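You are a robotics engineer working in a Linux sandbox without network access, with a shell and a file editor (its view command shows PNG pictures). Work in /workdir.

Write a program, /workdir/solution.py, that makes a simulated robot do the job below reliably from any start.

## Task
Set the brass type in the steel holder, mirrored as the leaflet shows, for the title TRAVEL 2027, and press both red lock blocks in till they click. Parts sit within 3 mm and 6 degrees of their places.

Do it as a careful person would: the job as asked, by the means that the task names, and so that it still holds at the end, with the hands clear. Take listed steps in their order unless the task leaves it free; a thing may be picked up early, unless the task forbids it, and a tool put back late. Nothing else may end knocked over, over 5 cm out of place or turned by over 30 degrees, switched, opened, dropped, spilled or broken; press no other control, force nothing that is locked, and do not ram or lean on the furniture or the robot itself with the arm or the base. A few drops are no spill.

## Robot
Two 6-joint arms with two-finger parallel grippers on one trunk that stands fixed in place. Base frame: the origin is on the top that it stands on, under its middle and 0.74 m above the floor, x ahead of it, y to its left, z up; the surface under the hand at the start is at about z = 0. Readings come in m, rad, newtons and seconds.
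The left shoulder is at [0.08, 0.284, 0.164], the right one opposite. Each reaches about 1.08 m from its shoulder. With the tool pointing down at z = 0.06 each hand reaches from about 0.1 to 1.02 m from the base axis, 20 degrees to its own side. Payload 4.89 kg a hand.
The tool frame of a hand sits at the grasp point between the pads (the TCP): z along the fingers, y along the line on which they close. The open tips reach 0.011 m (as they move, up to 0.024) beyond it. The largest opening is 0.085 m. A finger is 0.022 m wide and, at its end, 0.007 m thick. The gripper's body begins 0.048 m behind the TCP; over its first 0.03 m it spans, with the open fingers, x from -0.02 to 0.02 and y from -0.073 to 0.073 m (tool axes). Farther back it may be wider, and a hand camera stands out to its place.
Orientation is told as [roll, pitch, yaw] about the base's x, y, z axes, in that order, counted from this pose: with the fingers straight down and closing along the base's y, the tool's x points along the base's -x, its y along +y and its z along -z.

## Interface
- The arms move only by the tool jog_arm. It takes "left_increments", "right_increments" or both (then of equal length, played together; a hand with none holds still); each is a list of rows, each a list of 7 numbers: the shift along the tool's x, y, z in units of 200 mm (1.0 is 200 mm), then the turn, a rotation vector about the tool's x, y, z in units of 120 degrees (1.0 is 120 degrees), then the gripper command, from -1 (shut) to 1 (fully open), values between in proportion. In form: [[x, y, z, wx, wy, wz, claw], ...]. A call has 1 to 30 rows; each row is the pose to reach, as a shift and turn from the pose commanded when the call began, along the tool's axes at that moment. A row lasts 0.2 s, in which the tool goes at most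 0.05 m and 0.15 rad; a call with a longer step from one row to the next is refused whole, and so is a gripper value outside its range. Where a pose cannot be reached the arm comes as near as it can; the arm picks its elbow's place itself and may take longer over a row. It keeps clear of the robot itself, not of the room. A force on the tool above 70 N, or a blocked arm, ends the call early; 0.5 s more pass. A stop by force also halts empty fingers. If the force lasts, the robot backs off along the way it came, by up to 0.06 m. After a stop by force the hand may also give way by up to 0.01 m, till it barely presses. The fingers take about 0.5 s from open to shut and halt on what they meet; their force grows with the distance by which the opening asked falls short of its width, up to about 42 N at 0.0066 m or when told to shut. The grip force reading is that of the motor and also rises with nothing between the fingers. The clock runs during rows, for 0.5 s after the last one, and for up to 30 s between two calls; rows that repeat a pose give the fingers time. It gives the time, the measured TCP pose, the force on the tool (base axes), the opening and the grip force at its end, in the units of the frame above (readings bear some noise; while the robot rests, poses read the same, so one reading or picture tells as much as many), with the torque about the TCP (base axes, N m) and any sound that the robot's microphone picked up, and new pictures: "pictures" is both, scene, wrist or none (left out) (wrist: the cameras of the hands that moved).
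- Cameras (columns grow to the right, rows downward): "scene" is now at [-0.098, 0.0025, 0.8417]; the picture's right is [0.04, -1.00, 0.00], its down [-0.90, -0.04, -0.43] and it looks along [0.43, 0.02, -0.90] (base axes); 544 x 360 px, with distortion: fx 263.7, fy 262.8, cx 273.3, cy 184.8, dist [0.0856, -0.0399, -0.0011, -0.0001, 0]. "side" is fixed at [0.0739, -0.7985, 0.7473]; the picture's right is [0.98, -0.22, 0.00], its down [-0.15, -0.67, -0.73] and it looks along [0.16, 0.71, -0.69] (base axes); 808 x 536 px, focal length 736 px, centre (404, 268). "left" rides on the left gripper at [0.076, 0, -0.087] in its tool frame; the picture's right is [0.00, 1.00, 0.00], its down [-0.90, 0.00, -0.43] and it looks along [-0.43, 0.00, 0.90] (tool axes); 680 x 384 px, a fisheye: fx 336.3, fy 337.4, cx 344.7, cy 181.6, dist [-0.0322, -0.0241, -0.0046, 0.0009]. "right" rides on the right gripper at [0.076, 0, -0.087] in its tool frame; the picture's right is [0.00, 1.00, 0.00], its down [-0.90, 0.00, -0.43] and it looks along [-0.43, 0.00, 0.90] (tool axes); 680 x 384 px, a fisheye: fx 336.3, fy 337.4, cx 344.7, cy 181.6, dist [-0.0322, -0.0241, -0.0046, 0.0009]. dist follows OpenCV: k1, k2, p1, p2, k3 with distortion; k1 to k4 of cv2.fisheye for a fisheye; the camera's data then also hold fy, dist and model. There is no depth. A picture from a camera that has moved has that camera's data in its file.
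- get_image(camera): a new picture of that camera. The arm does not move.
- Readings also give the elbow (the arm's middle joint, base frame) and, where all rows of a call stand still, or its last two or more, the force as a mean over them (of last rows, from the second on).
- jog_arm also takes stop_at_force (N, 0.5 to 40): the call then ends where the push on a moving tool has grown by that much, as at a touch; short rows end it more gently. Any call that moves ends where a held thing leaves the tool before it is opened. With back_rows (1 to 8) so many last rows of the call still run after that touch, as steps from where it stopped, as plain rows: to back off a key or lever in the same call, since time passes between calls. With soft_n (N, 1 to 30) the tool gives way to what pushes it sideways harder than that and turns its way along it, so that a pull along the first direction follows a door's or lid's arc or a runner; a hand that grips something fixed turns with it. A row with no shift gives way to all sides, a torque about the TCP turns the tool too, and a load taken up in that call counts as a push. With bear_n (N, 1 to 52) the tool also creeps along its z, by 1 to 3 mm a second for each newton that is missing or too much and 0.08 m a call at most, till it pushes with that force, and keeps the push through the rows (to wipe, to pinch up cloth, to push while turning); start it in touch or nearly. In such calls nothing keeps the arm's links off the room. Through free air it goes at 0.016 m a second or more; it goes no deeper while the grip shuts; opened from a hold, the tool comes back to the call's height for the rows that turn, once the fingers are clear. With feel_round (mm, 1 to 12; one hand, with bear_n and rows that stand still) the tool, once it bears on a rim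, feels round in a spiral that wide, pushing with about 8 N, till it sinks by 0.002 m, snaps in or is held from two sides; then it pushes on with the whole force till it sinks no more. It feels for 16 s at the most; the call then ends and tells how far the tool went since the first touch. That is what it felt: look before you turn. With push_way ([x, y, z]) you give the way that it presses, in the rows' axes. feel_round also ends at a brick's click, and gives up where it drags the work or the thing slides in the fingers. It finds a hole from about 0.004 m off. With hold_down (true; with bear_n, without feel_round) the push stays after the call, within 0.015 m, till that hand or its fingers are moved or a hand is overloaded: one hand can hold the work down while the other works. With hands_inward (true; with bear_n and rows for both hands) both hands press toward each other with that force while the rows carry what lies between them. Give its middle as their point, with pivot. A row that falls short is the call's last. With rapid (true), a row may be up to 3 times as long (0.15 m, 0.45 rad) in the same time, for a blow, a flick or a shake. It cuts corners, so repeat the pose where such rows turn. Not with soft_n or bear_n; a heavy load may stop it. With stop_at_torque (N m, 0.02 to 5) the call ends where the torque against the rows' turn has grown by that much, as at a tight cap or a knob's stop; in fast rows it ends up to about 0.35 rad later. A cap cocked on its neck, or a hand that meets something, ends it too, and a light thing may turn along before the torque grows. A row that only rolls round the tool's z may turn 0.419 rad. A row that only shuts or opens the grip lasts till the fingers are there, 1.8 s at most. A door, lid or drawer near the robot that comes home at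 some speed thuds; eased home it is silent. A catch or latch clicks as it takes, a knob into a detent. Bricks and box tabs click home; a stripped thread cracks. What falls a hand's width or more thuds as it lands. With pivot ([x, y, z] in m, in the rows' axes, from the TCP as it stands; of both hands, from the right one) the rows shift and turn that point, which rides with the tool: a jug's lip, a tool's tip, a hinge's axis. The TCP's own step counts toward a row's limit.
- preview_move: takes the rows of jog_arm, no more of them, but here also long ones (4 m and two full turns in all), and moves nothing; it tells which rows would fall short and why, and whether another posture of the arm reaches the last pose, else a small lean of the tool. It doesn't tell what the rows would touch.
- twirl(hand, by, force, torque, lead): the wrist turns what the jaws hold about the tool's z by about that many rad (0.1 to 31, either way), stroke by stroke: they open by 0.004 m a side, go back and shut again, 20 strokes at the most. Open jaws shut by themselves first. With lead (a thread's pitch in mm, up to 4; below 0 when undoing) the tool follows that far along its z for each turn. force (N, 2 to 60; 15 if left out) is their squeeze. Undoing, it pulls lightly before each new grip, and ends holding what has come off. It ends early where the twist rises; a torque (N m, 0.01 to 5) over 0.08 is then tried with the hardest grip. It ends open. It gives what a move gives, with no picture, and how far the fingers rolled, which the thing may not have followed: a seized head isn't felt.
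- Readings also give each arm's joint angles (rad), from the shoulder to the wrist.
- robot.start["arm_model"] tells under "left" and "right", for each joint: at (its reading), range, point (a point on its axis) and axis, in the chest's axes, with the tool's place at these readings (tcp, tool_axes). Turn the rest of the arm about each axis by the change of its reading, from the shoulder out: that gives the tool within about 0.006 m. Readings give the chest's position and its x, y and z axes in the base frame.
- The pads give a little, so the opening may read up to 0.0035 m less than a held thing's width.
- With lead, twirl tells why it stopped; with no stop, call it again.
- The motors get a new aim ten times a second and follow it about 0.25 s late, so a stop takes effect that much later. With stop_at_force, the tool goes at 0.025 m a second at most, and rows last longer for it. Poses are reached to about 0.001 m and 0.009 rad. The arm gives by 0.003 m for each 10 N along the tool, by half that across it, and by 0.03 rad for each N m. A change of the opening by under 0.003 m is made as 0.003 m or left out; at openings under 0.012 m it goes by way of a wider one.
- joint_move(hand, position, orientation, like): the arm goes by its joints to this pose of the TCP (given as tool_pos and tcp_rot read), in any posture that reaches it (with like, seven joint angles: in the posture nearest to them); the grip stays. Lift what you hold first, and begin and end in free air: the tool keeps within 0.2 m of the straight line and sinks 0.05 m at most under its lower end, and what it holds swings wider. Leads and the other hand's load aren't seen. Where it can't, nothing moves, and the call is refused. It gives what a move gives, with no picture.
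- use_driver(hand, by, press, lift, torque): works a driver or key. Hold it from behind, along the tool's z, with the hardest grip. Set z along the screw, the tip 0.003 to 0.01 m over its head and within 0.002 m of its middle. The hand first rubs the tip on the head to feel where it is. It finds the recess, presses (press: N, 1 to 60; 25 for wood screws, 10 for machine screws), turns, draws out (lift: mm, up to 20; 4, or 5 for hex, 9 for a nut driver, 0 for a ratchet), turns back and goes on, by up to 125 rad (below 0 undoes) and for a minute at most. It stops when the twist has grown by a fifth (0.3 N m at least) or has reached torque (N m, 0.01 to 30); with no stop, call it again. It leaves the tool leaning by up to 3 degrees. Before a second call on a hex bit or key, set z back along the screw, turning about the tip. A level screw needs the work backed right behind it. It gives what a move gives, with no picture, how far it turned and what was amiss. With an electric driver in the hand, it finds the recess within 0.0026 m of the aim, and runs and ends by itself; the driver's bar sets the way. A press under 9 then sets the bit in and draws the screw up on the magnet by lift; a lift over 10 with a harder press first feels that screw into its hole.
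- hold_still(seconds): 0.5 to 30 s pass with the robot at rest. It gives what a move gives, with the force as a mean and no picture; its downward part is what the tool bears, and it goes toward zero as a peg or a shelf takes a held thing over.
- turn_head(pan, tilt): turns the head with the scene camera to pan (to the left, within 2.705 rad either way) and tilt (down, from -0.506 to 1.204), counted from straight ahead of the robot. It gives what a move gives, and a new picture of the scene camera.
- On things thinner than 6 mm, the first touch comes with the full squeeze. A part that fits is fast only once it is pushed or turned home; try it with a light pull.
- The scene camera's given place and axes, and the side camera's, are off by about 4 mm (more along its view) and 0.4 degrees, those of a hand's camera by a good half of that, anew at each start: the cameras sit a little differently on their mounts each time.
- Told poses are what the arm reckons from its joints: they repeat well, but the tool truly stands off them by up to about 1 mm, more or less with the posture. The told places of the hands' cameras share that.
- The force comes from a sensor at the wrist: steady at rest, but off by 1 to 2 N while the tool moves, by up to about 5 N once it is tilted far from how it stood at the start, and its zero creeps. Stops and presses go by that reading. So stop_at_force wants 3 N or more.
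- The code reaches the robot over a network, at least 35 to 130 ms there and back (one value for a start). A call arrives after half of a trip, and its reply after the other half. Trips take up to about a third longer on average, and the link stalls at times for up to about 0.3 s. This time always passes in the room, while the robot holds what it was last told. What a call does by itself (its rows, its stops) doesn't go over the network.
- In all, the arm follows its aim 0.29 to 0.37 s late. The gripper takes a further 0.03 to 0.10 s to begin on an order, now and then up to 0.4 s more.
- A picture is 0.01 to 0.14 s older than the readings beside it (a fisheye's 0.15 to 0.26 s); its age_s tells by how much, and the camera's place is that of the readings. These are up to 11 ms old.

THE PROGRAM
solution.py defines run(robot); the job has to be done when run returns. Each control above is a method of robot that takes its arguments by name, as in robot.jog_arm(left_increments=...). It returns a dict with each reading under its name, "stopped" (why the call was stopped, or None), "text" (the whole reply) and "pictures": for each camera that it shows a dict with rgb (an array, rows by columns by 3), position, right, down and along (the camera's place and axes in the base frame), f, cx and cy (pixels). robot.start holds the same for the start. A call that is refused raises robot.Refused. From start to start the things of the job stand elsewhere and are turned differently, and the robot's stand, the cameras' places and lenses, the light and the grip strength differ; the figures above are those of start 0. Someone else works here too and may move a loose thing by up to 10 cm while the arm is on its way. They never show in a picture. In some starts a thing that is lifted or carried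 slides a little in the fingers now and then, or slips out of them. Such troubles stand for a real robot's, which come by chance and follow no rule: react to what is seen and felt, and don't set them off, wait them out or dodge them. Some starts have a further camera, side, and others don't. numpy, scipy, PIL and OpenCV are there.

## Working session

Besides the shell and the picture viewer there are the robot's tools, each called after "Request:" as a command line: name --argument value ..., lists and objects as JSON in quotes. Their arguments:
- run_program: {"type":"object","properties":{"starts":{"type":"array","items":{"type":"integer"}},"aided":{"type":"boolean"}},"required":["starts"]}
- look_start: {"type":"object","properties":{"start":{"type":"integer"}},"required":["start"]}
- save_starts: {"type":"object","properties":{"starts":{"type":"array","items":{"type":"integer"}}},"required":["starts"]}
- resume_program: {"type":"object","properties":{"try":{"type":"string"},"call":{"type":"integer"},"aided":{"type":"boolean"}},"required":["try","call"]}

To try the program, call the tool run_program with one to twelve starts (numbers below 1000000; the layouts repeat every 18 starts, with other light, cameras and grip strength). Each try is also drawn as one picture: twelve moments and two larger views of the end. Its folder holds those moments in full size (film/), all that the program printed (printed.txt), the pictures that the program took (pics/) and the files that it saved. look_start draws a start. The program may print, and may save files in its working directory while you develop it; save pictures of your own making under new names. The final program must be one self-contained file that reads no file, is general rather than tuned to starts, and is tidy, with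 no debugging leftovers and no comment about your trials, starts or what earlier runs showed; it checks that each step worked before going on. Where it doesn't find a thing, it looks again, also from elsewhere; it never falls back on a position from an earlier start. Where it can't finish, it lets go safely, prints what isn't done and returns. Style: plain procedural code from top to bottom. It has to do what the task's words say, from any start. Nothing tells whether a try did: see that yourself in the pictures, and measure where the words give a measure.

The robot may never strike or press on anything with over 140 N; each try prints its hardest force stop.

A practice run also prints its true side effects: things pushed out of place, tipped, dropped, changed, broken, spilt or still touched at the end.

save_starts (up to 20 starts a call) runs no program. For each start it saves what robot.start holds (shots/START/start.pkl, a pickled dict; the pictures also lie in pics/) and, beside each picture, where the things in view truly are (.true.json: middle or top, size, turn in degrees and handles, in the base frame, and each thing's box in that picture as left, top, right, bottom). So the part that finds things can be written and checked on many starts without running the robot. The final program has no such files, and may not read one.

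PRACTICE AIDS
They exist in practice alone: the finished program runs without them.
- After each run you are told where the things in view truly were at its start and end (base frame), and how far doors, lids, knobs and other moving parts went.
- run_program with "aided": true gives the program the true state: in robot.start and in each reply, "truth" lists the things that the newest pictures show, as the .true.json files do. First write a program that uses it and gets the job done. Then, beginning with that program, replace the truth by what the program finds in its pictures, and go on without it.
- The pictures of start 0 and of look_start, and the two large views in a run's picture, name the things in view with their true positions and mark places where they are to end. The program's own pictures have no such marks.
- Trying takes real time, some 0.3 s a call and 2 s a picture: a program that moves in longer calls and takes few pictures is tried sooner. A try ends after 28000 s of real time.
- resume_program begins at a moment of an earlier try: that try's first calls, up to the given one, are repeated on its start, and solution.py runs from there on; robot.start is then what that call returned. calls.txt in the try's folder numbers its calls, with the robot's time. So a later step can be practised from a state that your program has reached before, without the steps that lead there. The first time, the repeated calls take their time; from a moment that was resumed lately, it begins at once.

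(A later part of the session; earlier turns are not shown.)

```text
 295.3 l   touch([ 174.  -328.9   37. ]) -> 0.0000
 302.8 l pick(7[ 158.8 -173.6   19.5] y-89.9 up[0. 0. 1.] s0.98, -1.5686, 0, 0.0030)
 305.4 l   refit(view, 7[ 158.8 -173.6   19.5] y-89.9 up[0. 0. 1.] s0.98) -> 7[ 158.8 -173.9   19.5] y-89.6 up[0. 0. 1.] s0.98
 308.4 l   touch([ 158.8 -170.9   45. ]) -> 0.0000
 316.2 l pick(V[ 120.4 -247.9   11.5] y177.7 up[0. 0. 1.] s0.97, 6.2422, 0, 0.0030)
 323.8 l   refit(view, V[ 120.4 -247.9   11.5] y177.7 up[0. 0. 1.] s0.97) -> V[ 121.4 -247.5   11.5] y178.3 up[0. 0. 1.] s0.99
 326.8 l   touch([ 124.4 -247.6   37. ]) -> 0.0000
dropped {'name': 'letter r type', 'centre': [0.221, -0.153, 0.024], 'size': [0.018, 0.025, 0.023], 'yaw': 86.0, 'tilt': 0, 'foot_top_z': [0.012, 0.035]}
dropped {'name': 'letter v type', 'centre': [0.224, -0.339, 0.012], 'size': [0.018, 0.025, 0.023], 'yaw': -174.0, 'tilt': 0, 'foot_top_z': [0.0, 0.023]}
dropped {'name': 'figure two type', 'centre': [0.22, -0.05, 0.012], 'size': [0.018, 0.025, 0.023], 'yaw': -133.0, 'tilt': 0, 'foot_top_z': [0.0, 0.023]}
dropped {'name': 'figure seven type', 'centre': [0.215, -0.002, 0.034], 'size': [0.018, 0.025, 0.023], 'yaw': -179.0, 'tilt': 143, 'foot_top_z': [0.017, 0.05]}
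dropped {'name': 'right type case', 'centre': [0.19, -0.2, 0.006], 'size': [0.205, 0.112, 0.012], 'yaw': -90.0, 'tilt': 0, 'foot_top_z': [0.0, 0.012]}

start 28: the program ran to its end; ended at 390 s after 249 calls; force stops 0; side effects: none; picture: runs/014_start28/film.png
truly, at the start (base frame, m): steel type holder middle [0.202, -0.068, 0.015], turned 82.0 degrees; letter t type middle [0.221, 0.114, 0.02], turned -90.0 degrees; letter r type middle [0.169, -0.426, 0.012], turned -64.0 degrees; letter a type middle [0.159, 0.166, 0.02], turned -90.0 degrees; letter v type middle [0.121, -0.292, 0.012], turned 13.0 degrees; letter e type middle [0.221, 0.218, 0.02], turned -90.0 degrees; letter l type middle [0.159, -0.326, 0.02], turned -90.0 degrees; diamond type middle [0.263, -0.305, 0.012], turned 23.0 degrees; figure two type middle [0.221, 0.264, 0.012], turned 2.0 degrees; figure nought type middle [0.221, 0.166, 0.02], turned -90.0 degrees; figure two type middle [0.221, -0.222, 0.02], turned -90.0 degrees; figure seven type middle [0.259, -0.225, 0.012], turned 166.0 degrees; diamond type middle [0.156, 0.268, 0.012], turned -118.0 degrees; red lock block middle [0.159, 0.218, 0.021], turned -90.0 degrees; red lock block middle [0.256, -0.415, 0.013], turned -34.0 degrees; type leaflet middle [0.422, -0.126, 0.133], turned -97.0 degrees
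truly, at the end (base frame, m): steel type holder middle [0.202, -0.068, 0.015], turned 82.0 degrees; letter t type middle [0.222, 0.08, 0.024], turned -46.0 degrees; letter r type middle [0.169, -0.426, 0.012], turned -64.0 degrees; letter a type middle [0.159, 0.166, 0.02], turned -90.0 degrees; letter v type middle [0.121, -0.292, 0.012], turned 13.0 degrees; letter e type middle [0.221, 0.218, 0.02], turned -90.0 degrees; letter l type middle [0.159, -0.326, 0.02], turned -90.0 degrees; diamond type middle [0.219, -0.276, 0.021], turned -4.0 degrees; figure two type middle [0.227, 0.137, 0.025], turned 9.0 degrees; figure nought type middle [0.208, -0.04, 0.027], turned -4.0 degrees; figure two type middle [0.223, -0.173, 0.012], turned -44.0 degrees; figure seven type middle [0.131, -0.176, 0.013], turned 98.0 degrees; diamond type middle [0.164, 0.278, 0.009], turned -60.0 degrees; red lock block middle [0.159, 0.218, 0.021], turned -88.0 degrees; red lock block middle [0.256, -0.415, 0.013], turned -34.0 degrees; right type case middle [0.19, -0.3, 0.006], turned -90.0 degrees
 0.006], 'size': [0.205, 0.112, 0.012], 'yaw': -90.0, 'tilt': 0, 'foot_top_z': [0.0, 0.012]}
 214.8 r change_hands()
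 244.6 l survey()
 257.2 l locate_holder(7 views)
         fit_holder 4 H[226.9 -72. ] 81.54 n369 sh0.88 d [ 0.5  0.5 -2.9] [-0.6 -1.1 -3.6  0.2  3.   0. ]
 275.8 l   new_sightings(7 views) -> [E[221.2 217.9  19.5] y-90.0 up[0. 0. 1.] s0.99, A[159.  165.7  19.5] y-89.9 up[0. 0. 1.] s0.98, diamond[ 262.6 -304.9   11.5] y22.8 up[0. 0. 1.] s0.98, 7[ 258.6 -225.1   11.5] y166.0 up[0. 0. 1.] s0.98, 2[ 220.8 -222.1   19.5] y-90.0 up[0. 0. 1.] s0.97, L[ 158.7 -325.9   19.5] y-89.4 up[0. 0. 1.] s0.97, T[221.7  79.8  25.1] y-46.0 up[0. 0. 1.] s0.97?, V[ 120.5 -292.1   11.5] y12.5 up[0. 0. 1.] s0.97, R[ 168.  -428.1   11.5] y-63.6 up[0. 0. 1.] s0.96, lock[ 255.6 -416.4   13. ] y148.7 up[0. 0. 1.] s0.87, brass[227.5 136.7  25.9] y-81.6 up[0. 1. 0.] s0.59?, brass[210.4 -41.5  27. ] y-8.8 up[-1.  0.  0.] s0.59]
 275.8 l pick(diamond[ 262.6 -304.9   11.5] y-157.2 up[0. 0. 1.] s0.98, 0.3975, 0, 0.0030)
 292.4 l   refit(view, diamond[ 262.6 -304.9   11.5] y-157.2 up[0. 0. 1.] s0.98) -> diamond[ 263.3 -304.8   11.5] y-157.0 up[0. 0. 1.] s0.98
 295.4 l   touch([ 266.1 -303.6   37. ]) -> 0.0000
 302.0 l pick(7[ 258.6 -225.1   11.5] y166.0 up[0. 0. 1.] s0.98, 6.0393, 0, 0.0030)
 303.8 l   refit(view, 7[ 258.6 -225.1   11.5] y166.0 up[0. 0. 1.] s0.98) -> 7[ 258.9 -225.3   11.5] y165.8 up[0. 0. 1.] s0.98
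 306.8 l   touch([ 261.8 -226.1   37. ]) -> 0.0000
 313.9 l pick(2[ 220.8 -222.1   19.5] y-90.0 up[0. 0. 1.] s0.97, -1.5711, 0, 0.0030)
 316.3 l   refit(view, 2[ 220.8 -222.1   19.5] y-90.0 up[0. 0. 1.] s0.97) -> 2[ 220.7 -222.5   19.5] y-89.7 up[0. 0. 1.] s0.97
 319.4 l   touch([ 220.7 -219.5   45. ]) -> 0.0000
dropped {'name': 'diamond type', 'centre': [0.219, -0.276, 0.021], 'size': [0.018, 0.025, 0.023], 'yaw': -4.0, 'tilt': 161, 'foot_top_z': [0.006, 0.037]}
dropped {'name': 'figure two type', 'centre': [0.223, -0.173, 0.012], 'size': [0.018, 0.025, 0.023], 'yaw': -44.0, 'tilt': 0, 'foot_top_z': [0.0, 0.023]}
dropped {'name': 'figure seven type', 'centre': [0.131, -0.176, 0.013], 'size': [0.018, 0.025, 0.023], 'yaw': 98.0, 'tilt': 90, 'foot_top_z': [0.0, 0.025]}
dropped {'name': 'left type case', 'centre': [0.19, 0.14, 0.006], 'size': [0.205, 0.112, 0.012], 'yaw': -90.0, 'tilt': 0, 'foot_top_z': [0.0, 0.012]}
dropped {'name': 'right type case', 'centre': [0.19, -0.3, 0.006], 'size': [0.205, 0.112, 0.012], 'yaw': -90.0, 'tilt': 0, 'foot_top_z': [0.0, 0.012]}

start 32: the program ran to its end; ended at 401 s after 254 calls; force stops 0; side effects: none; picture: runs/014_start32/film.png
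truly, at the start (base frame, m): steel type holder middle [0.2, -0.03, 0.015], turned 170.0 degrees; letter t type middle [0.236, 0.16, 0.02], turned -88.0 degrees; letter r type middle [0.221, -0.328, 0.02], turned -90.0 degrees; letter a type middle [0.157, 0.318, 0.012], turned 42.0 degrees; letter v type middle [0.221, -0.224, 0.02], turned -90.0 degrees; letter e type middle [0.232, 0.264, 0.02], turned -88.0 degrees; letter l type middle [0.121, -0.262, 0.012], turned -13.0 degrees; diamond type middle [0.221, -0.276, 0.02], turned -90.0 degrees; figure two type middle [0.175, 0.157, 0.02], turned -88.0 degrees; figure nought type middle [0.121, 0.223, 0.012], turned 92.0 degrees; figure two type middle [0.221, -0.172, 0.02], turned -90.0 degrees; figure seven type middle [0.159, -0.224, 0.02], turned -90.0 degrees; diamond type middle [0.239, 0.108, 0.02], turned -88.0 degrees; red lock block middle [0.25, 0.313, 0.013], turned 160.0 degrees; red lock block middle [0.159, -0.328, 0.021], turned -90.0 degrees; type leaflet middle [0.423, -0.034, 0.133], turned -85.0 degrees
truly, at the end (base frame, m): steel type holder middle [0.2, -0.03, 0.015], turned 170.0 degrees; letter t type middle [0.226, 0.013, 0.03], turned 92.0 degrees; letter r type middle [0.218, -0.107, 0.012], turned -145.0 degrees; letter a type middle [0.157, 0.318, 0.012], turned 42.0 degrees; letter v type middle [0.22, -0.219, 0.023], turned 176.0 degrees; letter e type middle [0.232, 0.264, 0.02], turned -88.0 degrees; letter l type middle [0.121, -0.262, 0.012], turned -13.0 degrees; diamond type middle [0.221, -0.276, 0.02], turned -90.0 degrees; figure two type middle [0.217, 0.096, 0.024], turned -135.0 degrees; figure nought type middle [0.237, 0.113, 0.021], turned 106.0 degrees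; figure two type middle [0.245, -0.081, 0.012], turned -154.0 degrees; figure seven type middle [0.214, -0.027, 0.034], turned 168.0 degrees; diamond type middle [0.217, 0.036, 0.04], turned 179.0 degrees; red lock block middle [0.25, 0.313, 0.013], turned 160.0 degrees; red lock block middle [0.159, -0.328, 0.021], turned -90.0 degrees; type leaflet middle [0.423, -0.034, 0.133], turned -85.0 degrees
ews) -> [diamond[217.1  36.2  39.5] y0.6 up[0. 0. 1.] s0.99, diamond[ 221.2 -275.5   19.5] y89.8 up[0. 0. 1.] s0.98, 2[217.4  96.5  24.5] y-134.8 up[0. 0. 1.] s0.96?, L[ 120.7 -261.8   11.5] y-12.5 up[0. 0. 1.] s0.96, R[ 221.5 -327.3   19.5] y-89.9 up[0. 0. 1.] s0.96, V[ 221.4 -223.3   19.5] y-90.4 up[0. 0. 1.] s0.96, T[225.2  13.   29.5] y86.1 up[0. 0. 1.] s0.96, 2[ 221.2 -171.5   19.5] y-90.0 up[0. 0. 1.] s0.94, 7[ 159.3 -223.5   19.5] y-89.7 up[0. 0. 1.] s0.92, lock[ 159.5 -327.3   21. ] y90.7 up[0. 0. 1.] s0.78]
 272.4 l pick(V[ 221.4 -223.3   19.5] y-90.4 up[0. 0. 1.] s0.96, -1.5778, 0, 0.0030)
 285.0 l   refit(view, V[ 221.4 -223.3   19.5] y-90.4 up[0. 0. 1.] s0.96) -> V[ 221.5 -223.9   19.5] y-89.9 up[0. 0. 1.] s0.97
 288.3 l   touch([ 221.5 -220.9   45. ]) -> 0.0000
 295.1 l pick(2[ 221.2 -171.5   19.5] y-90.0 up[0. 0. 1.] s0.94, -1.5702, 0, 0.0030)
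 298.7 l   refit(view, 2[ 221.2 -171.5   19.5] y-90.0 up[0. 0. 1.] s0.94) -> 2[ 221.4 -171.2   19.5] y-88.7 up[0. 0. 1.] s0.96
 301.8 l   touch([ 221.3 -168.2   45. ]) -> 0.0000
 309.2 l pick(7[ 159.3 -223.5   19.5] y-89.7 up[0. 0. 1.] s0.92, -1.5654, 0, 0.0030)
 313.4 l   refit(view, 7[ 159.3 -223.5   19.5] y-89.7 up[0. 0. 1.] s0.92) -> 7[ 159.5 -223.6   19.5] y-89.9 up[0. 0. 1.] s0.97
 316.5 l   touch([ 159.5 -220.6   45. ]) -> 0.0000
 325.2 l pick(R[ 221.5 -327.3   19.5] y-89.9 up[0. 0. 1.] s0.96, -1.5686, 0, 0.0030)
 330.0 l   refit(view, R[ 221.5 -327.3   19.5] y-89.9 up[0. 0. 1.] s0.96) -> R[ 221.9 -328.    19.5] y-90.1 up[0. 0. 1.] s0.97
 333.1 l   touch([ 221.9 -325.    45. ]) -> 0.0000
dropped {'name': 'letter r type', 'centre': [0.218, -0.107, 0.012], 'size': [0.018, 0.025, 0.023], 'yaw': -145.0, 'tilt': 0, 'foot_top_z': [0.0, 0.023]}
dropped {'name': 'letter v type', 'centre': [0.22, -0.219, 0.023], 'size': [0.018, 0.025, 0.023], 'yaw': 176.0, 'tilt': 159, 'foot_top_z': [0.007, 0.038]}
dropped {'name': 'figure two type', 'centre': [0.245, -0.081, 0.012], 'size': [0.018, 0.025, 0.023], 'yaw': -154.0, 'tilt': 0, 'foot_top_z': [0.0, 0.023]}
dropped {'name': 'figure seven type', 'centre': [0.214, -0.027, 0.034], 'size': [0.018, 0.025, 0.023], 'yaw': 168.0, 'tilt': 38, 'foot_top_z': [0.017, 0.051]}
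dropped {'name': 'left type case', 'centre': [0.204, 0.185, 0.006], 'size': [0.205, 0.112, 0.012], 'yaw': -88.0, 'tilt': 0, 'foot_top_z': [0.0, 0.012]}
dropped {'name': 'right type case', 'centre': [0.19, -0.25, 0.006], 'size': [0.205, 0.112, 0.012], 'yaw': -90.0, 'tilt': 0, 'foot_top_z': [0.0, 0.012]}

start 33: the program ran to its end; ended at 324 s after 210 calls; force stops 0; side effects: none; picture: runs/014_start33/film.png
truly, at the start (base frame, m): steel type holder middle [0.208, 0.026, 0.015], turned 21.0 degrees; letter t type middle [0.221, 0.214, 0.02], turned -90.0 degrees; letter r type middle [0.22, -0.319, 0.012], turned -117.0 degrees; letter a type middle [0.159, 0.266, 0.02], turned -90.0 degrees; letter v type middle [0.221, -0.174, 0.02], turned -90.0 degrees; letter e type middle [0.212, 0.364, 0.012], turned 152.0 degrees; letter l type middle [0.143, -0.321, 0.012], turned 137.0 degrees; diamond type middle [0.121, -0.151, 0.012], turned -173.0 degrees; figure two type middle [0.159, 0.214, 0.02], turned -90.0 degrees; figure nought type middle [0.258, 0.257, 0.012], turned 3.0 degrees; figure two type middle [0.221, -0.122, 0.02], turned -90.0 degrees; figure seven type middle [0.117, -0.194, 0.012], turned 93.0 degrees; diamond type middle [0.221, 0.162, 0.02], turned -90.0 degrees; red lock block middle [0.159, 0.318, 0.021], turned -90.0 degrees; red lock block middle [0.159, -0.278, 0.021], turned -90.0 degrees; type leaflet middle [0.43, 0.022, 0.133], turned -89.0 degrees
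truly, at the end (base frame, m): 
-89.7 up[0. 0. 1.] s0.98) -> T[221.4 215.1  19.5] y-89.6 up[0. 0. 1.] s0.98
  96.6 r   touch([221.3 218.1  45. ]) -> 0.0000
 103.2 r pick(diamond[221.  162.3  19.5] y90.3 up[0. 0. 1.] s0.99, 1.5761, 0, 0.0030)
 106.7 r   refit(view, diamond[221.  162.3  19.5] y90.3 up[0. 0. 1.] s0.99) -> diamond[221.4 162.7  19.5] y89.5 up[0. 0. 1.] s0.99
 109.8 r   touch([221.4 159.7  45. ]) -> 0.0000
 115.5 r pick(2[159.2 213.9  19.5] y-90.6 up[0. 0. 1.] s0.96, 1.5595, 0, 0.0030)
 118.6 r   refit(view, 2[159.2 213.9  19.5] y-90.6 up[0. 0. 1.] s0.96) -> 2[159.6 214.9  19.5] y-90.5 up[0. 0. 1.] s0.96
 121.7 r   touch([159.6 217.9  45. ]) -> 0.0000
 157.7 r change_hands()
 185.8 l survey()
 198.9 l locate_holder(7 views)
         fit_holder 4 H[144.9  19.1] 23.11 n434 sh0.94 d [-0.1  0.1 -1.7] [-0.2  0.3  0.1  1.5 -1.8  0. ]
 220.9 l   new_sightings(7 views) -> [diamond[221.6 164.   24. ] y90.0 up[0. 0. 1.] s1.00?, diamond[ 121.5 -150.6   11.5] y7.2 up[0. 0. 1.] s0.98, 7[ 117.  -193.7   11.5] y93.0 up[0. 0. 1.] s0.98, V[ 221.1 -173.5   19.5] y-89.9 up[0. 0. 1.] s0.98, 2[ 221.1 -121.7   19.5] y-89.9 up[0. 0. 1.] s0.97, R[ 220.  -318.2   11.5] y-116.6 up[0. 0. 1.] s0.97, L[ 143.  -321.1   11.5] y137.1 up[0. 0. 1.] s0.94, lock[ 159.2 -277.3   21. ] y89.8 up[0. 0. 1.] s0.79, brass[221.9  89.3   8.8] y-96.9 up[0. 1. 0.] s0.61?, brass[278.8  83.1   9. ] y-4.6 up[-1.  0.  0.] s0.60, brass[220.9 215.8  27. ] y-92.1 up[-1.  0.  0.] s0.51]
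 220.9 l pick(lock[ 159.2 -277.3   21. ] y89.8 up[0. 0. 1.] s0.79, 4.7086, 0, 0.0030)
 236.2 l   refit(view, lock[ 159.2 -277.3   21. ] y89.8 up[0. 0. 1.] s0.79) -> lock[ 159.2 -277.3   21. ] y90.4 up[0. 0. 1.] s0.83
 239.3 l   touch([ 159.2 -280.3   38.5]) -> 0.0000
 248.7 l pick(V[ 221.1 -173.5   19.5] y-89.9 up[0. 0. 1.] s0.98, -1.5690, 0, 0.0030)
 251.4 l   refit(view, V[ 221.1 -173.5   19.5] y-89.9 up[0. 0. 1.] s0.98) -> V[ 221.1 -173.9   19.5] y-90.1 up[0. 0. 1.] s0.98
 254.5 l   touch([ 221.1 -170.9   45. ]) -> 0.0000
 262.6 l pick(7[ 117.  -193.7   11.5] y93.0 up[0. 0. 1.] s0.98, 4.7654, 0, 0.0030)
 268.4 l   refit(view, 7[ 117.  -193.7   11.5] y93.0 up[0. 0. 1.] s0.98) -> 7[ 117.1 -193.7   11.5] y93.2 up[0. 0. 1.] s0.99
 271.5 l   touch([ 117.2 -196.7   37. ]) -> 0.0000
 279.2 l pick(diamond[ 121.5 -150.6   11.5] y7.2 up[0. 0. 1.] s0.98, 0.1250, 0, 0.0030)
 286.4 l   refit(view, diamond[ 121.5 -150.6   11.5] y7.2 up[0. 0. 1.] s0.98) -> diamond[ 121.4 -150.2   11.5] y8.2 up[0. 0. 1.] s0.99
 289.5 l   touch([ 118.4 -150.6   37. ]) -> 0.0000

start 34: the program ran to its end; ended at 409 s after 253 calls; force stops 0; side effects: none; picture: runs/014_start34/film.png
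truly, at the start (base frame, m): steel type holder middle [0.212, 0.011, 0.015], turned -89.0 degrees; letter t type middle [0.221, 0.214, 0.02], turned -90.0 degrees; letter r type middle [0.221, -0.278, 0.02], turned -90.0 degrees; letter a type middle [0.159, 0.266, 0.02], turned -90.0 degrees; letter v type middle [0.221, -0.174, 0.02], turned -90.0 degrees; letter e type middle [0.221, 0.318, 0.02], turned -90.0 degrees; letter l type middle [0.145, -0.315, 0.012], turned 77.0 degrees; diamond type middle [0.266, -0.117, 0.012], turned -85.0 degrees; figure two type middle [0.159, 0.214, 0.02], turned -90.0 degrees; figure nought type middle [0.221, 0.266, 0.02], turned -90.0 degrees; figure two type middle [0.23, -0.331, 0.012], turned -123.0 degrees; figure seven type middle [0.159, -0.174, 0.02], turned -90.0 degrees; diamond type middle [0.221, 0.162, 0.02], turned -90.0 degrees; red lock block middle [0.225, 0.367, 0.013], turned -141.0 degrees; red lock block middle [0.159, -0.278, 0.021], turned -90.0 degrees; type leaflet middle [0.44, 0.005, 0.133], turned -79.0 degrees
truly, at the end (base frame, m): steel type holder middle [0.212, 0.011, 0.015], turned -89.0 degrees; letter t type middle [0.22, 0.18, 0.024], turned -90.0 degrees; letter r type middle [0.212, -0.102, 0.027], turned -90.0 degrees; letter a type middle [0.159, 0.266, 0.02], turned -90.0 degrees; letter v type middle [0.221, -0.174, 0.02], turned -90.0 degrees; letter e type middle [0.222, 0.199, 0.024], turned -90.0 degrees; letter l type middle [0.145, -0.315, 0.012], turned 77.0 degrees; diamond type middle [0.219, -0.079, 0.009], turned 15.0 degrees; figure two type middle [0.159, 0.214, 0.02], turned -90.0 degrees; figure nought type middle [0.209, -0.006, 0.031], turned -96.0 degrees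; figure two type middle [0.23, -0.331, 0.012], turned -123.0 degrees; figure seven type middle [0.221, -0.127, 0.02], turned -90.0 degrees; diamond type middle [0.221, 0.161, 0.02], turned -90.0 degrees; red lock block middle [0.218, 0.29, 0.025], turned -163.0 degrees; red lock block middle [0.159, -0.278, 0.021], turned -90.0 degrees; right type case middle [0.19, -0.2, 0.006], turned -90.0 degrees
.1 l survey()
 251.1 l locate_holder(7 views)
         fit_holder 4 H[187.8  11. ] -89.51 n374 sh0.89 d [-0.2  2.   0.8] [-1.1 -1.2  0.5  0.2  1.5  0. ]
 270.6 l   new_sightings(7 views) -> [T[220.4 180.7  25.7] y-89.9 up[0. 0. 1.] s0.99?, diamond[220.7 162.   19.5] y90.2 up[0. 0. 1.] s0.99, E[222.3 199.6  22.5] y-89.7 up[0. 0. 1.] s0.98?, 2[159.8 214.6  19.5] y-90.7 up[0. 0. 1.] s0.98, diamond[ 266.2 -117.3   11.5] y94.7 up[0. 0. 1.] s0.98, R[ 221.5 -277.8   19.5] y-90.7 up[0. 0. 1.] s0.97, 7[ 159.1 -173.8   19.5] y-89.8 up[0. 0. 1.] s0.97, 2[ 230.3 -331.4   11.5] y-123.3 up[0. 0. 1.] s0.95, V[ 221.5 -173.5   22.6] y-89.4 up[0. 0. 1.] s0.95?, L[ 144.9 -314.9   11.5] y76.9 up[0. 0. 1.] s0.92, lock[ 159.6 -277.4   21. ] y90.3 up[0. 0. 1.] s0.76, brass[209.4  -6.2  30.5] y175.1 up[0. 1. 0.] s0.59]
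 270.6 l pick(lock[ 159.6 -277.4   21. ] y-89.7 up[0. 0. 1.] s0.76, -1.5661, 0, 0.0030)
 283.7 l   refit(view, lock[ 159.6 -277.4   21. ] y-89.7 up[0. 0. 1.] s0.76) -> lock[ 159.5 -278.2   21. ] y-89.2 up[0. 0. 1.] s0.84
 286.9 l   touch([ 159.4 -275.2   38.5]) -> 0.0000
 296.4 l pick(7[ 159.1 -173.8   19.5] y-89.8 up[0. 0. 1.] s0.97, -1.5676, 0, 0.0030)
 298.2 l   refit(view, 7[ 159.1 -173.8   19.5] y-89.8 up[0. 0. 1.] s0.97) -> 7[ 159.7 -174.2   19.5] y-90.4 up[0. 0. 1.] s0.98
 301.4 l   touch([ 159.7 -171.2   45. ]) -> 0.0000
 308.1 l pick(diamond[ 266.2 -117.3   11.5] y-85.3 up[0. 0. 1.] s0.98, -1.4880, 0, 0.0030)
 311.1 l   refit(view, diamond[ 266.2 -117.3   11.5] y-85.3 up[0. 0. 1.] s0.98) -> diamond[ 266.2 -117.4   11.5] y-84.4 up[0. 0. 1.] s0.99
 314.4 l   touch([ 265.9 -114.4   37. ]) -> 0.0000
 320.4 l pick(R[ 221.5 -277.8   19.5] y-90.7 up[0. 0. 1.] s0.97, -1.5838, 0, 0.0030)
 324.2 l   refit(view, R[ 221.5 -277.8   19.5] y-90.7 up[0. 0. 1.] s0.97) -> R[ 221.7 -278.8   19.5] y-90.3 up[0. 0. 1.] s0.98
 327.3 l   touch([ 221.7 -275.8   45. ]) -> 0.0000
dropped {'name': 'letter r type', 'centre': [0.212, -0.102, 0.027], 'size': [0.018, 0.025, 0.023], 'yaw': -90.0, 'tilt': 63, 'foot_top_z': [0.01, 0.045]}
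dropped {'name': 'diamond type', 'centre': [0.219, -0.079, 0.009], 'size': [0.018, 0.025, 0.023], 'yaw': 15.0, 'tilt': 90, 'foot_top_z': [0.0, 0.018]}
dropped {'name': 'figure seven type', 'centre': [0.221, -0.127, 0.02], 'size': [0.018, 0.025, 0.023], 'yaw': -90.0, 'tilt': 73, 'foot_top_z': [0.008, 0.032]}
dropped {'name': 'right type case', 'centre': [0.19, -0.2, 0.006], 'size': [0.205, 0.112, 0.012], 'yaw': -90.0, 'tilt': 0, 'foot_top_z': [0.0, 0.012]}

start 35: the program ran to its end; ended at 378 s after 237 calls; force stops 0; side effects: none; picture: runs/014_start35/film.png
truly, at the start (base frame, m): steel type holder middle [0.218, -0.041, 0.015], turned -86.0 degrees; letter t type middle [0.221, 0.164, 0.02], turned -90.0 degrees; letter r type middle [0.159, -0.38, 0.012], turned -123.0 degrees; letter a type middle [0.159, 0.216, 0.02], turned -90.0 degrees; letter v type middle [0.112, -0.186, 0.012], turned -77.0 degrees; letter e type middle [0.221, 0.268, 0.02], turned -90.0 degrees; letter l type middle [0.159, -0.276, 0.02], turned -90.0 degrees; diamond type middle [0.221, -0.276, 0.02], turned -90.0 degrees; figure two type middle [0.159, 0.164, 0.02], turned -90.0 degrees; figure nought type middle [0.221, 0.216, 0.02], turned -90.0 degrees; figure two type middle [0.221, -0.172, 0.02], turned -90.0 degrees; figure seven type middle [0.159, -0.224, 0.02], turned -90.0 degrees; diamond type middle [0.15, 0.318, 0.012], turned -159.0 degrees; red lock block middle [0.239, 0.309, 0.013], turned 170.0 degrees; red lock block middle [0.238, -0.377, 0.013], turned 28.0 degrees; type leaflet middle [0.431, -0.009, 0.133], turned -89.0 degrees
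truly, at the end (base frame, m): steel type holder middle [0.218, -0.041, 0.015], turned -86.0 degrees; letter t type middle [0.219, 0.103, 0.024], turned -89.0 degrees; letter r type middle [0.159, -0.38, 0.012], turned -123.0 degrees; letter a type middle [0.192, 0.216, 0.024], turned -90.0 degrees; letter v type middle [0.112, -0.186, 0.012], turned -77.0 degrees; letter e type middle [0.22, 0.234, 0.024], turned -90.0 degrees; letter l type middle [0.223, -0.175, 0.043], turned -74.0 degrees; diamond type middle [0.22, -0.275, 0.02], turned -90.0 degrees; figure two type middle [0.219, 0.058, 0.012], turned -59.0 degrees; figure nought type middle [0.221, 0.215, 0.02], turned -90.0 degrees; figure two type middle [0.222, -0.172, 0.02], turned -89.0 degrees; figure seven type middle [0.177, -0.224, 0.024], turned -91.0 degrees; diamond type middle [0.15, 0.318, 0.012], turned -159.0 degrees; red lock block middle [0.328, 0.341, 0.013], turned 177.0 degrees; red lock block middle [0.238, -0.377, 0.013], turned 28.0 degrees; right type case middle [0.19, -0.25, 0.006], turned -90.0 degrees
 [ 1.7 -1.2 -2.7] [ 1.8  1.3  1.5 -2.  -1.  -0. ]
 258.8 l   new_sightings(7 views) -> [0[220.9 215.7  22.7] y89.8 up[0. 0. 1.] s0.98?, A[191.7 216.8  25.9] y-89.9 up[0. 0. 1.] s0.98?, diamond[ 221.1 -275.6   19.5] y89.3 up[0. 0. 1.] s0.98, T[219.1 102.9  24.2] y-88.6 up[0. 0. 1.] s0.97?, L[ 159.3 -275.3   19.5] y-89.8 up[0. 0. 1.] s0.97, 2[218.8  58.1  11.5] y-59.4 up[0. 0. 1.] s0.97, 7[ 158.9 -223.6   19.5] y-90.0 up[0. 0. 1.] s0.97, V[ 112.3 -185.4   11.5] y-77.0 up[0. 0. 1.] s0.97, 2[ 221.2 -171.7   19.5] y-90.9 up[0. 0. 1.] s0.96, R[ 159.  -379.4   11.5] y-123.7 up[0. 0. 1.] s0.94, lock[ 237.7 -377.9   13. ] y27.0 up[0. 0. 1.] s0.77]
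 258.8 l pick(lock[ 237.7 -377.9   13. ] y-153.0 up[0. 0. 1.] s0.77, -2.6709, 0, 0.0030)
 271.1 l   refit(view, lock[ 237.7 -377.9   13. ] y-153.0 up[0. 0. 1.] s0.77) -> lock[ 237.4 -376.5   12.9] y-152.7 up[0. 0. 1.] s0.73
 274.6 l   touch([ 240.1 -375.2   30.4]) -> 0.0046
hitch the fingers met something beside the lock
 276.2 l pick(2[ 221.2 -171.7   19.5] y-90.9 up[0. 0. 1.] s0.96, -1.5873, 0, 0.0030)
 280.4 l   refit(view, 2[ 221.2 -171.7   19.5] y-90.9 up[0. 0. 1.] s0.96) -> 2[ 221.1 -172.1   19.5] y-90.4 up[0. 0. 1.] s0.98
 283.7 l   touch([ 221.1 -169.1   45. ]) -> 0.0000
 289.8 l pick(7[ 158.9 -223.6   19.5] y-90.0 up[0. 0. 1.] s0.97, -1.5703, 0, 0.0030)
 293.3 l   refit(view, 7[ 158.9 -223.6   19.5] y-90.0 up[0. 0. 1.] s0.97) -> 7[ 159.  -224.3   19.5] y-90.2 up[0. 0. 1.] s0.98
 296.5 l   touch([ 159.  -221.3   45. ]) -> 0.0000
 302.8 l pick(L[ 159.3 -275.3   19.5] y-89.8 up[0. 0. 1.] s0.97, -1.5675, 0, 0.0030)
 306.4 l   refit(view, L[ 159.3 -275.3   19.5] y-89.8 up[0. 0. 1.] s0.97) -> L[ 159.1 -276.1   19.5] y-90.4 up[0. 0. 1.] s0.97
 309.7 l   touch([ 159.1 -273.1   45. ]) -> 0.0000
 316.6 l pick(diamond[ 221.1 -275.6   19.5] y-90.7 up[0. 0. 1.] s0.98, -1.5832, 0, 0.0030)
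 320.1 l   refit(view, diamond[ 221.1 -275.6   19.5] y-90.7 up[0. 0. 1.] s0.98) -> diamond[ 220.9 -276.    19.5] y-90.2 up[0. 0. 1.] s0.99
 323.3 l   touch([ 220.9 -273.    45. ]) -> 0.0000
dropped {'name': 'figure seven type', 'centre': [0.177, -0.224, 0.024], 'size': [0.018, 0.025, 0.023], 'yaw': -91.0, 'tilt': 0, 'foot_top_z': [0.012, 0.035]}
dropped {'name': 'left type case', 'centre': [0.19, 0.19, 0.006], 'size': [0.205, 0.112, 0.012], 'yaw': -90.0, 'tilt': 0, 'foot_top_z': [0.0, 0.012]}
dropped {'name': 'right type case', 'centre': [0.19, -0.25, 0.006], 'size': [0.205, 0.112, 0.012], 'yaw': -90.0, 'tilt': 0, 'foot_top_z': [0.0, 0.012]}
```

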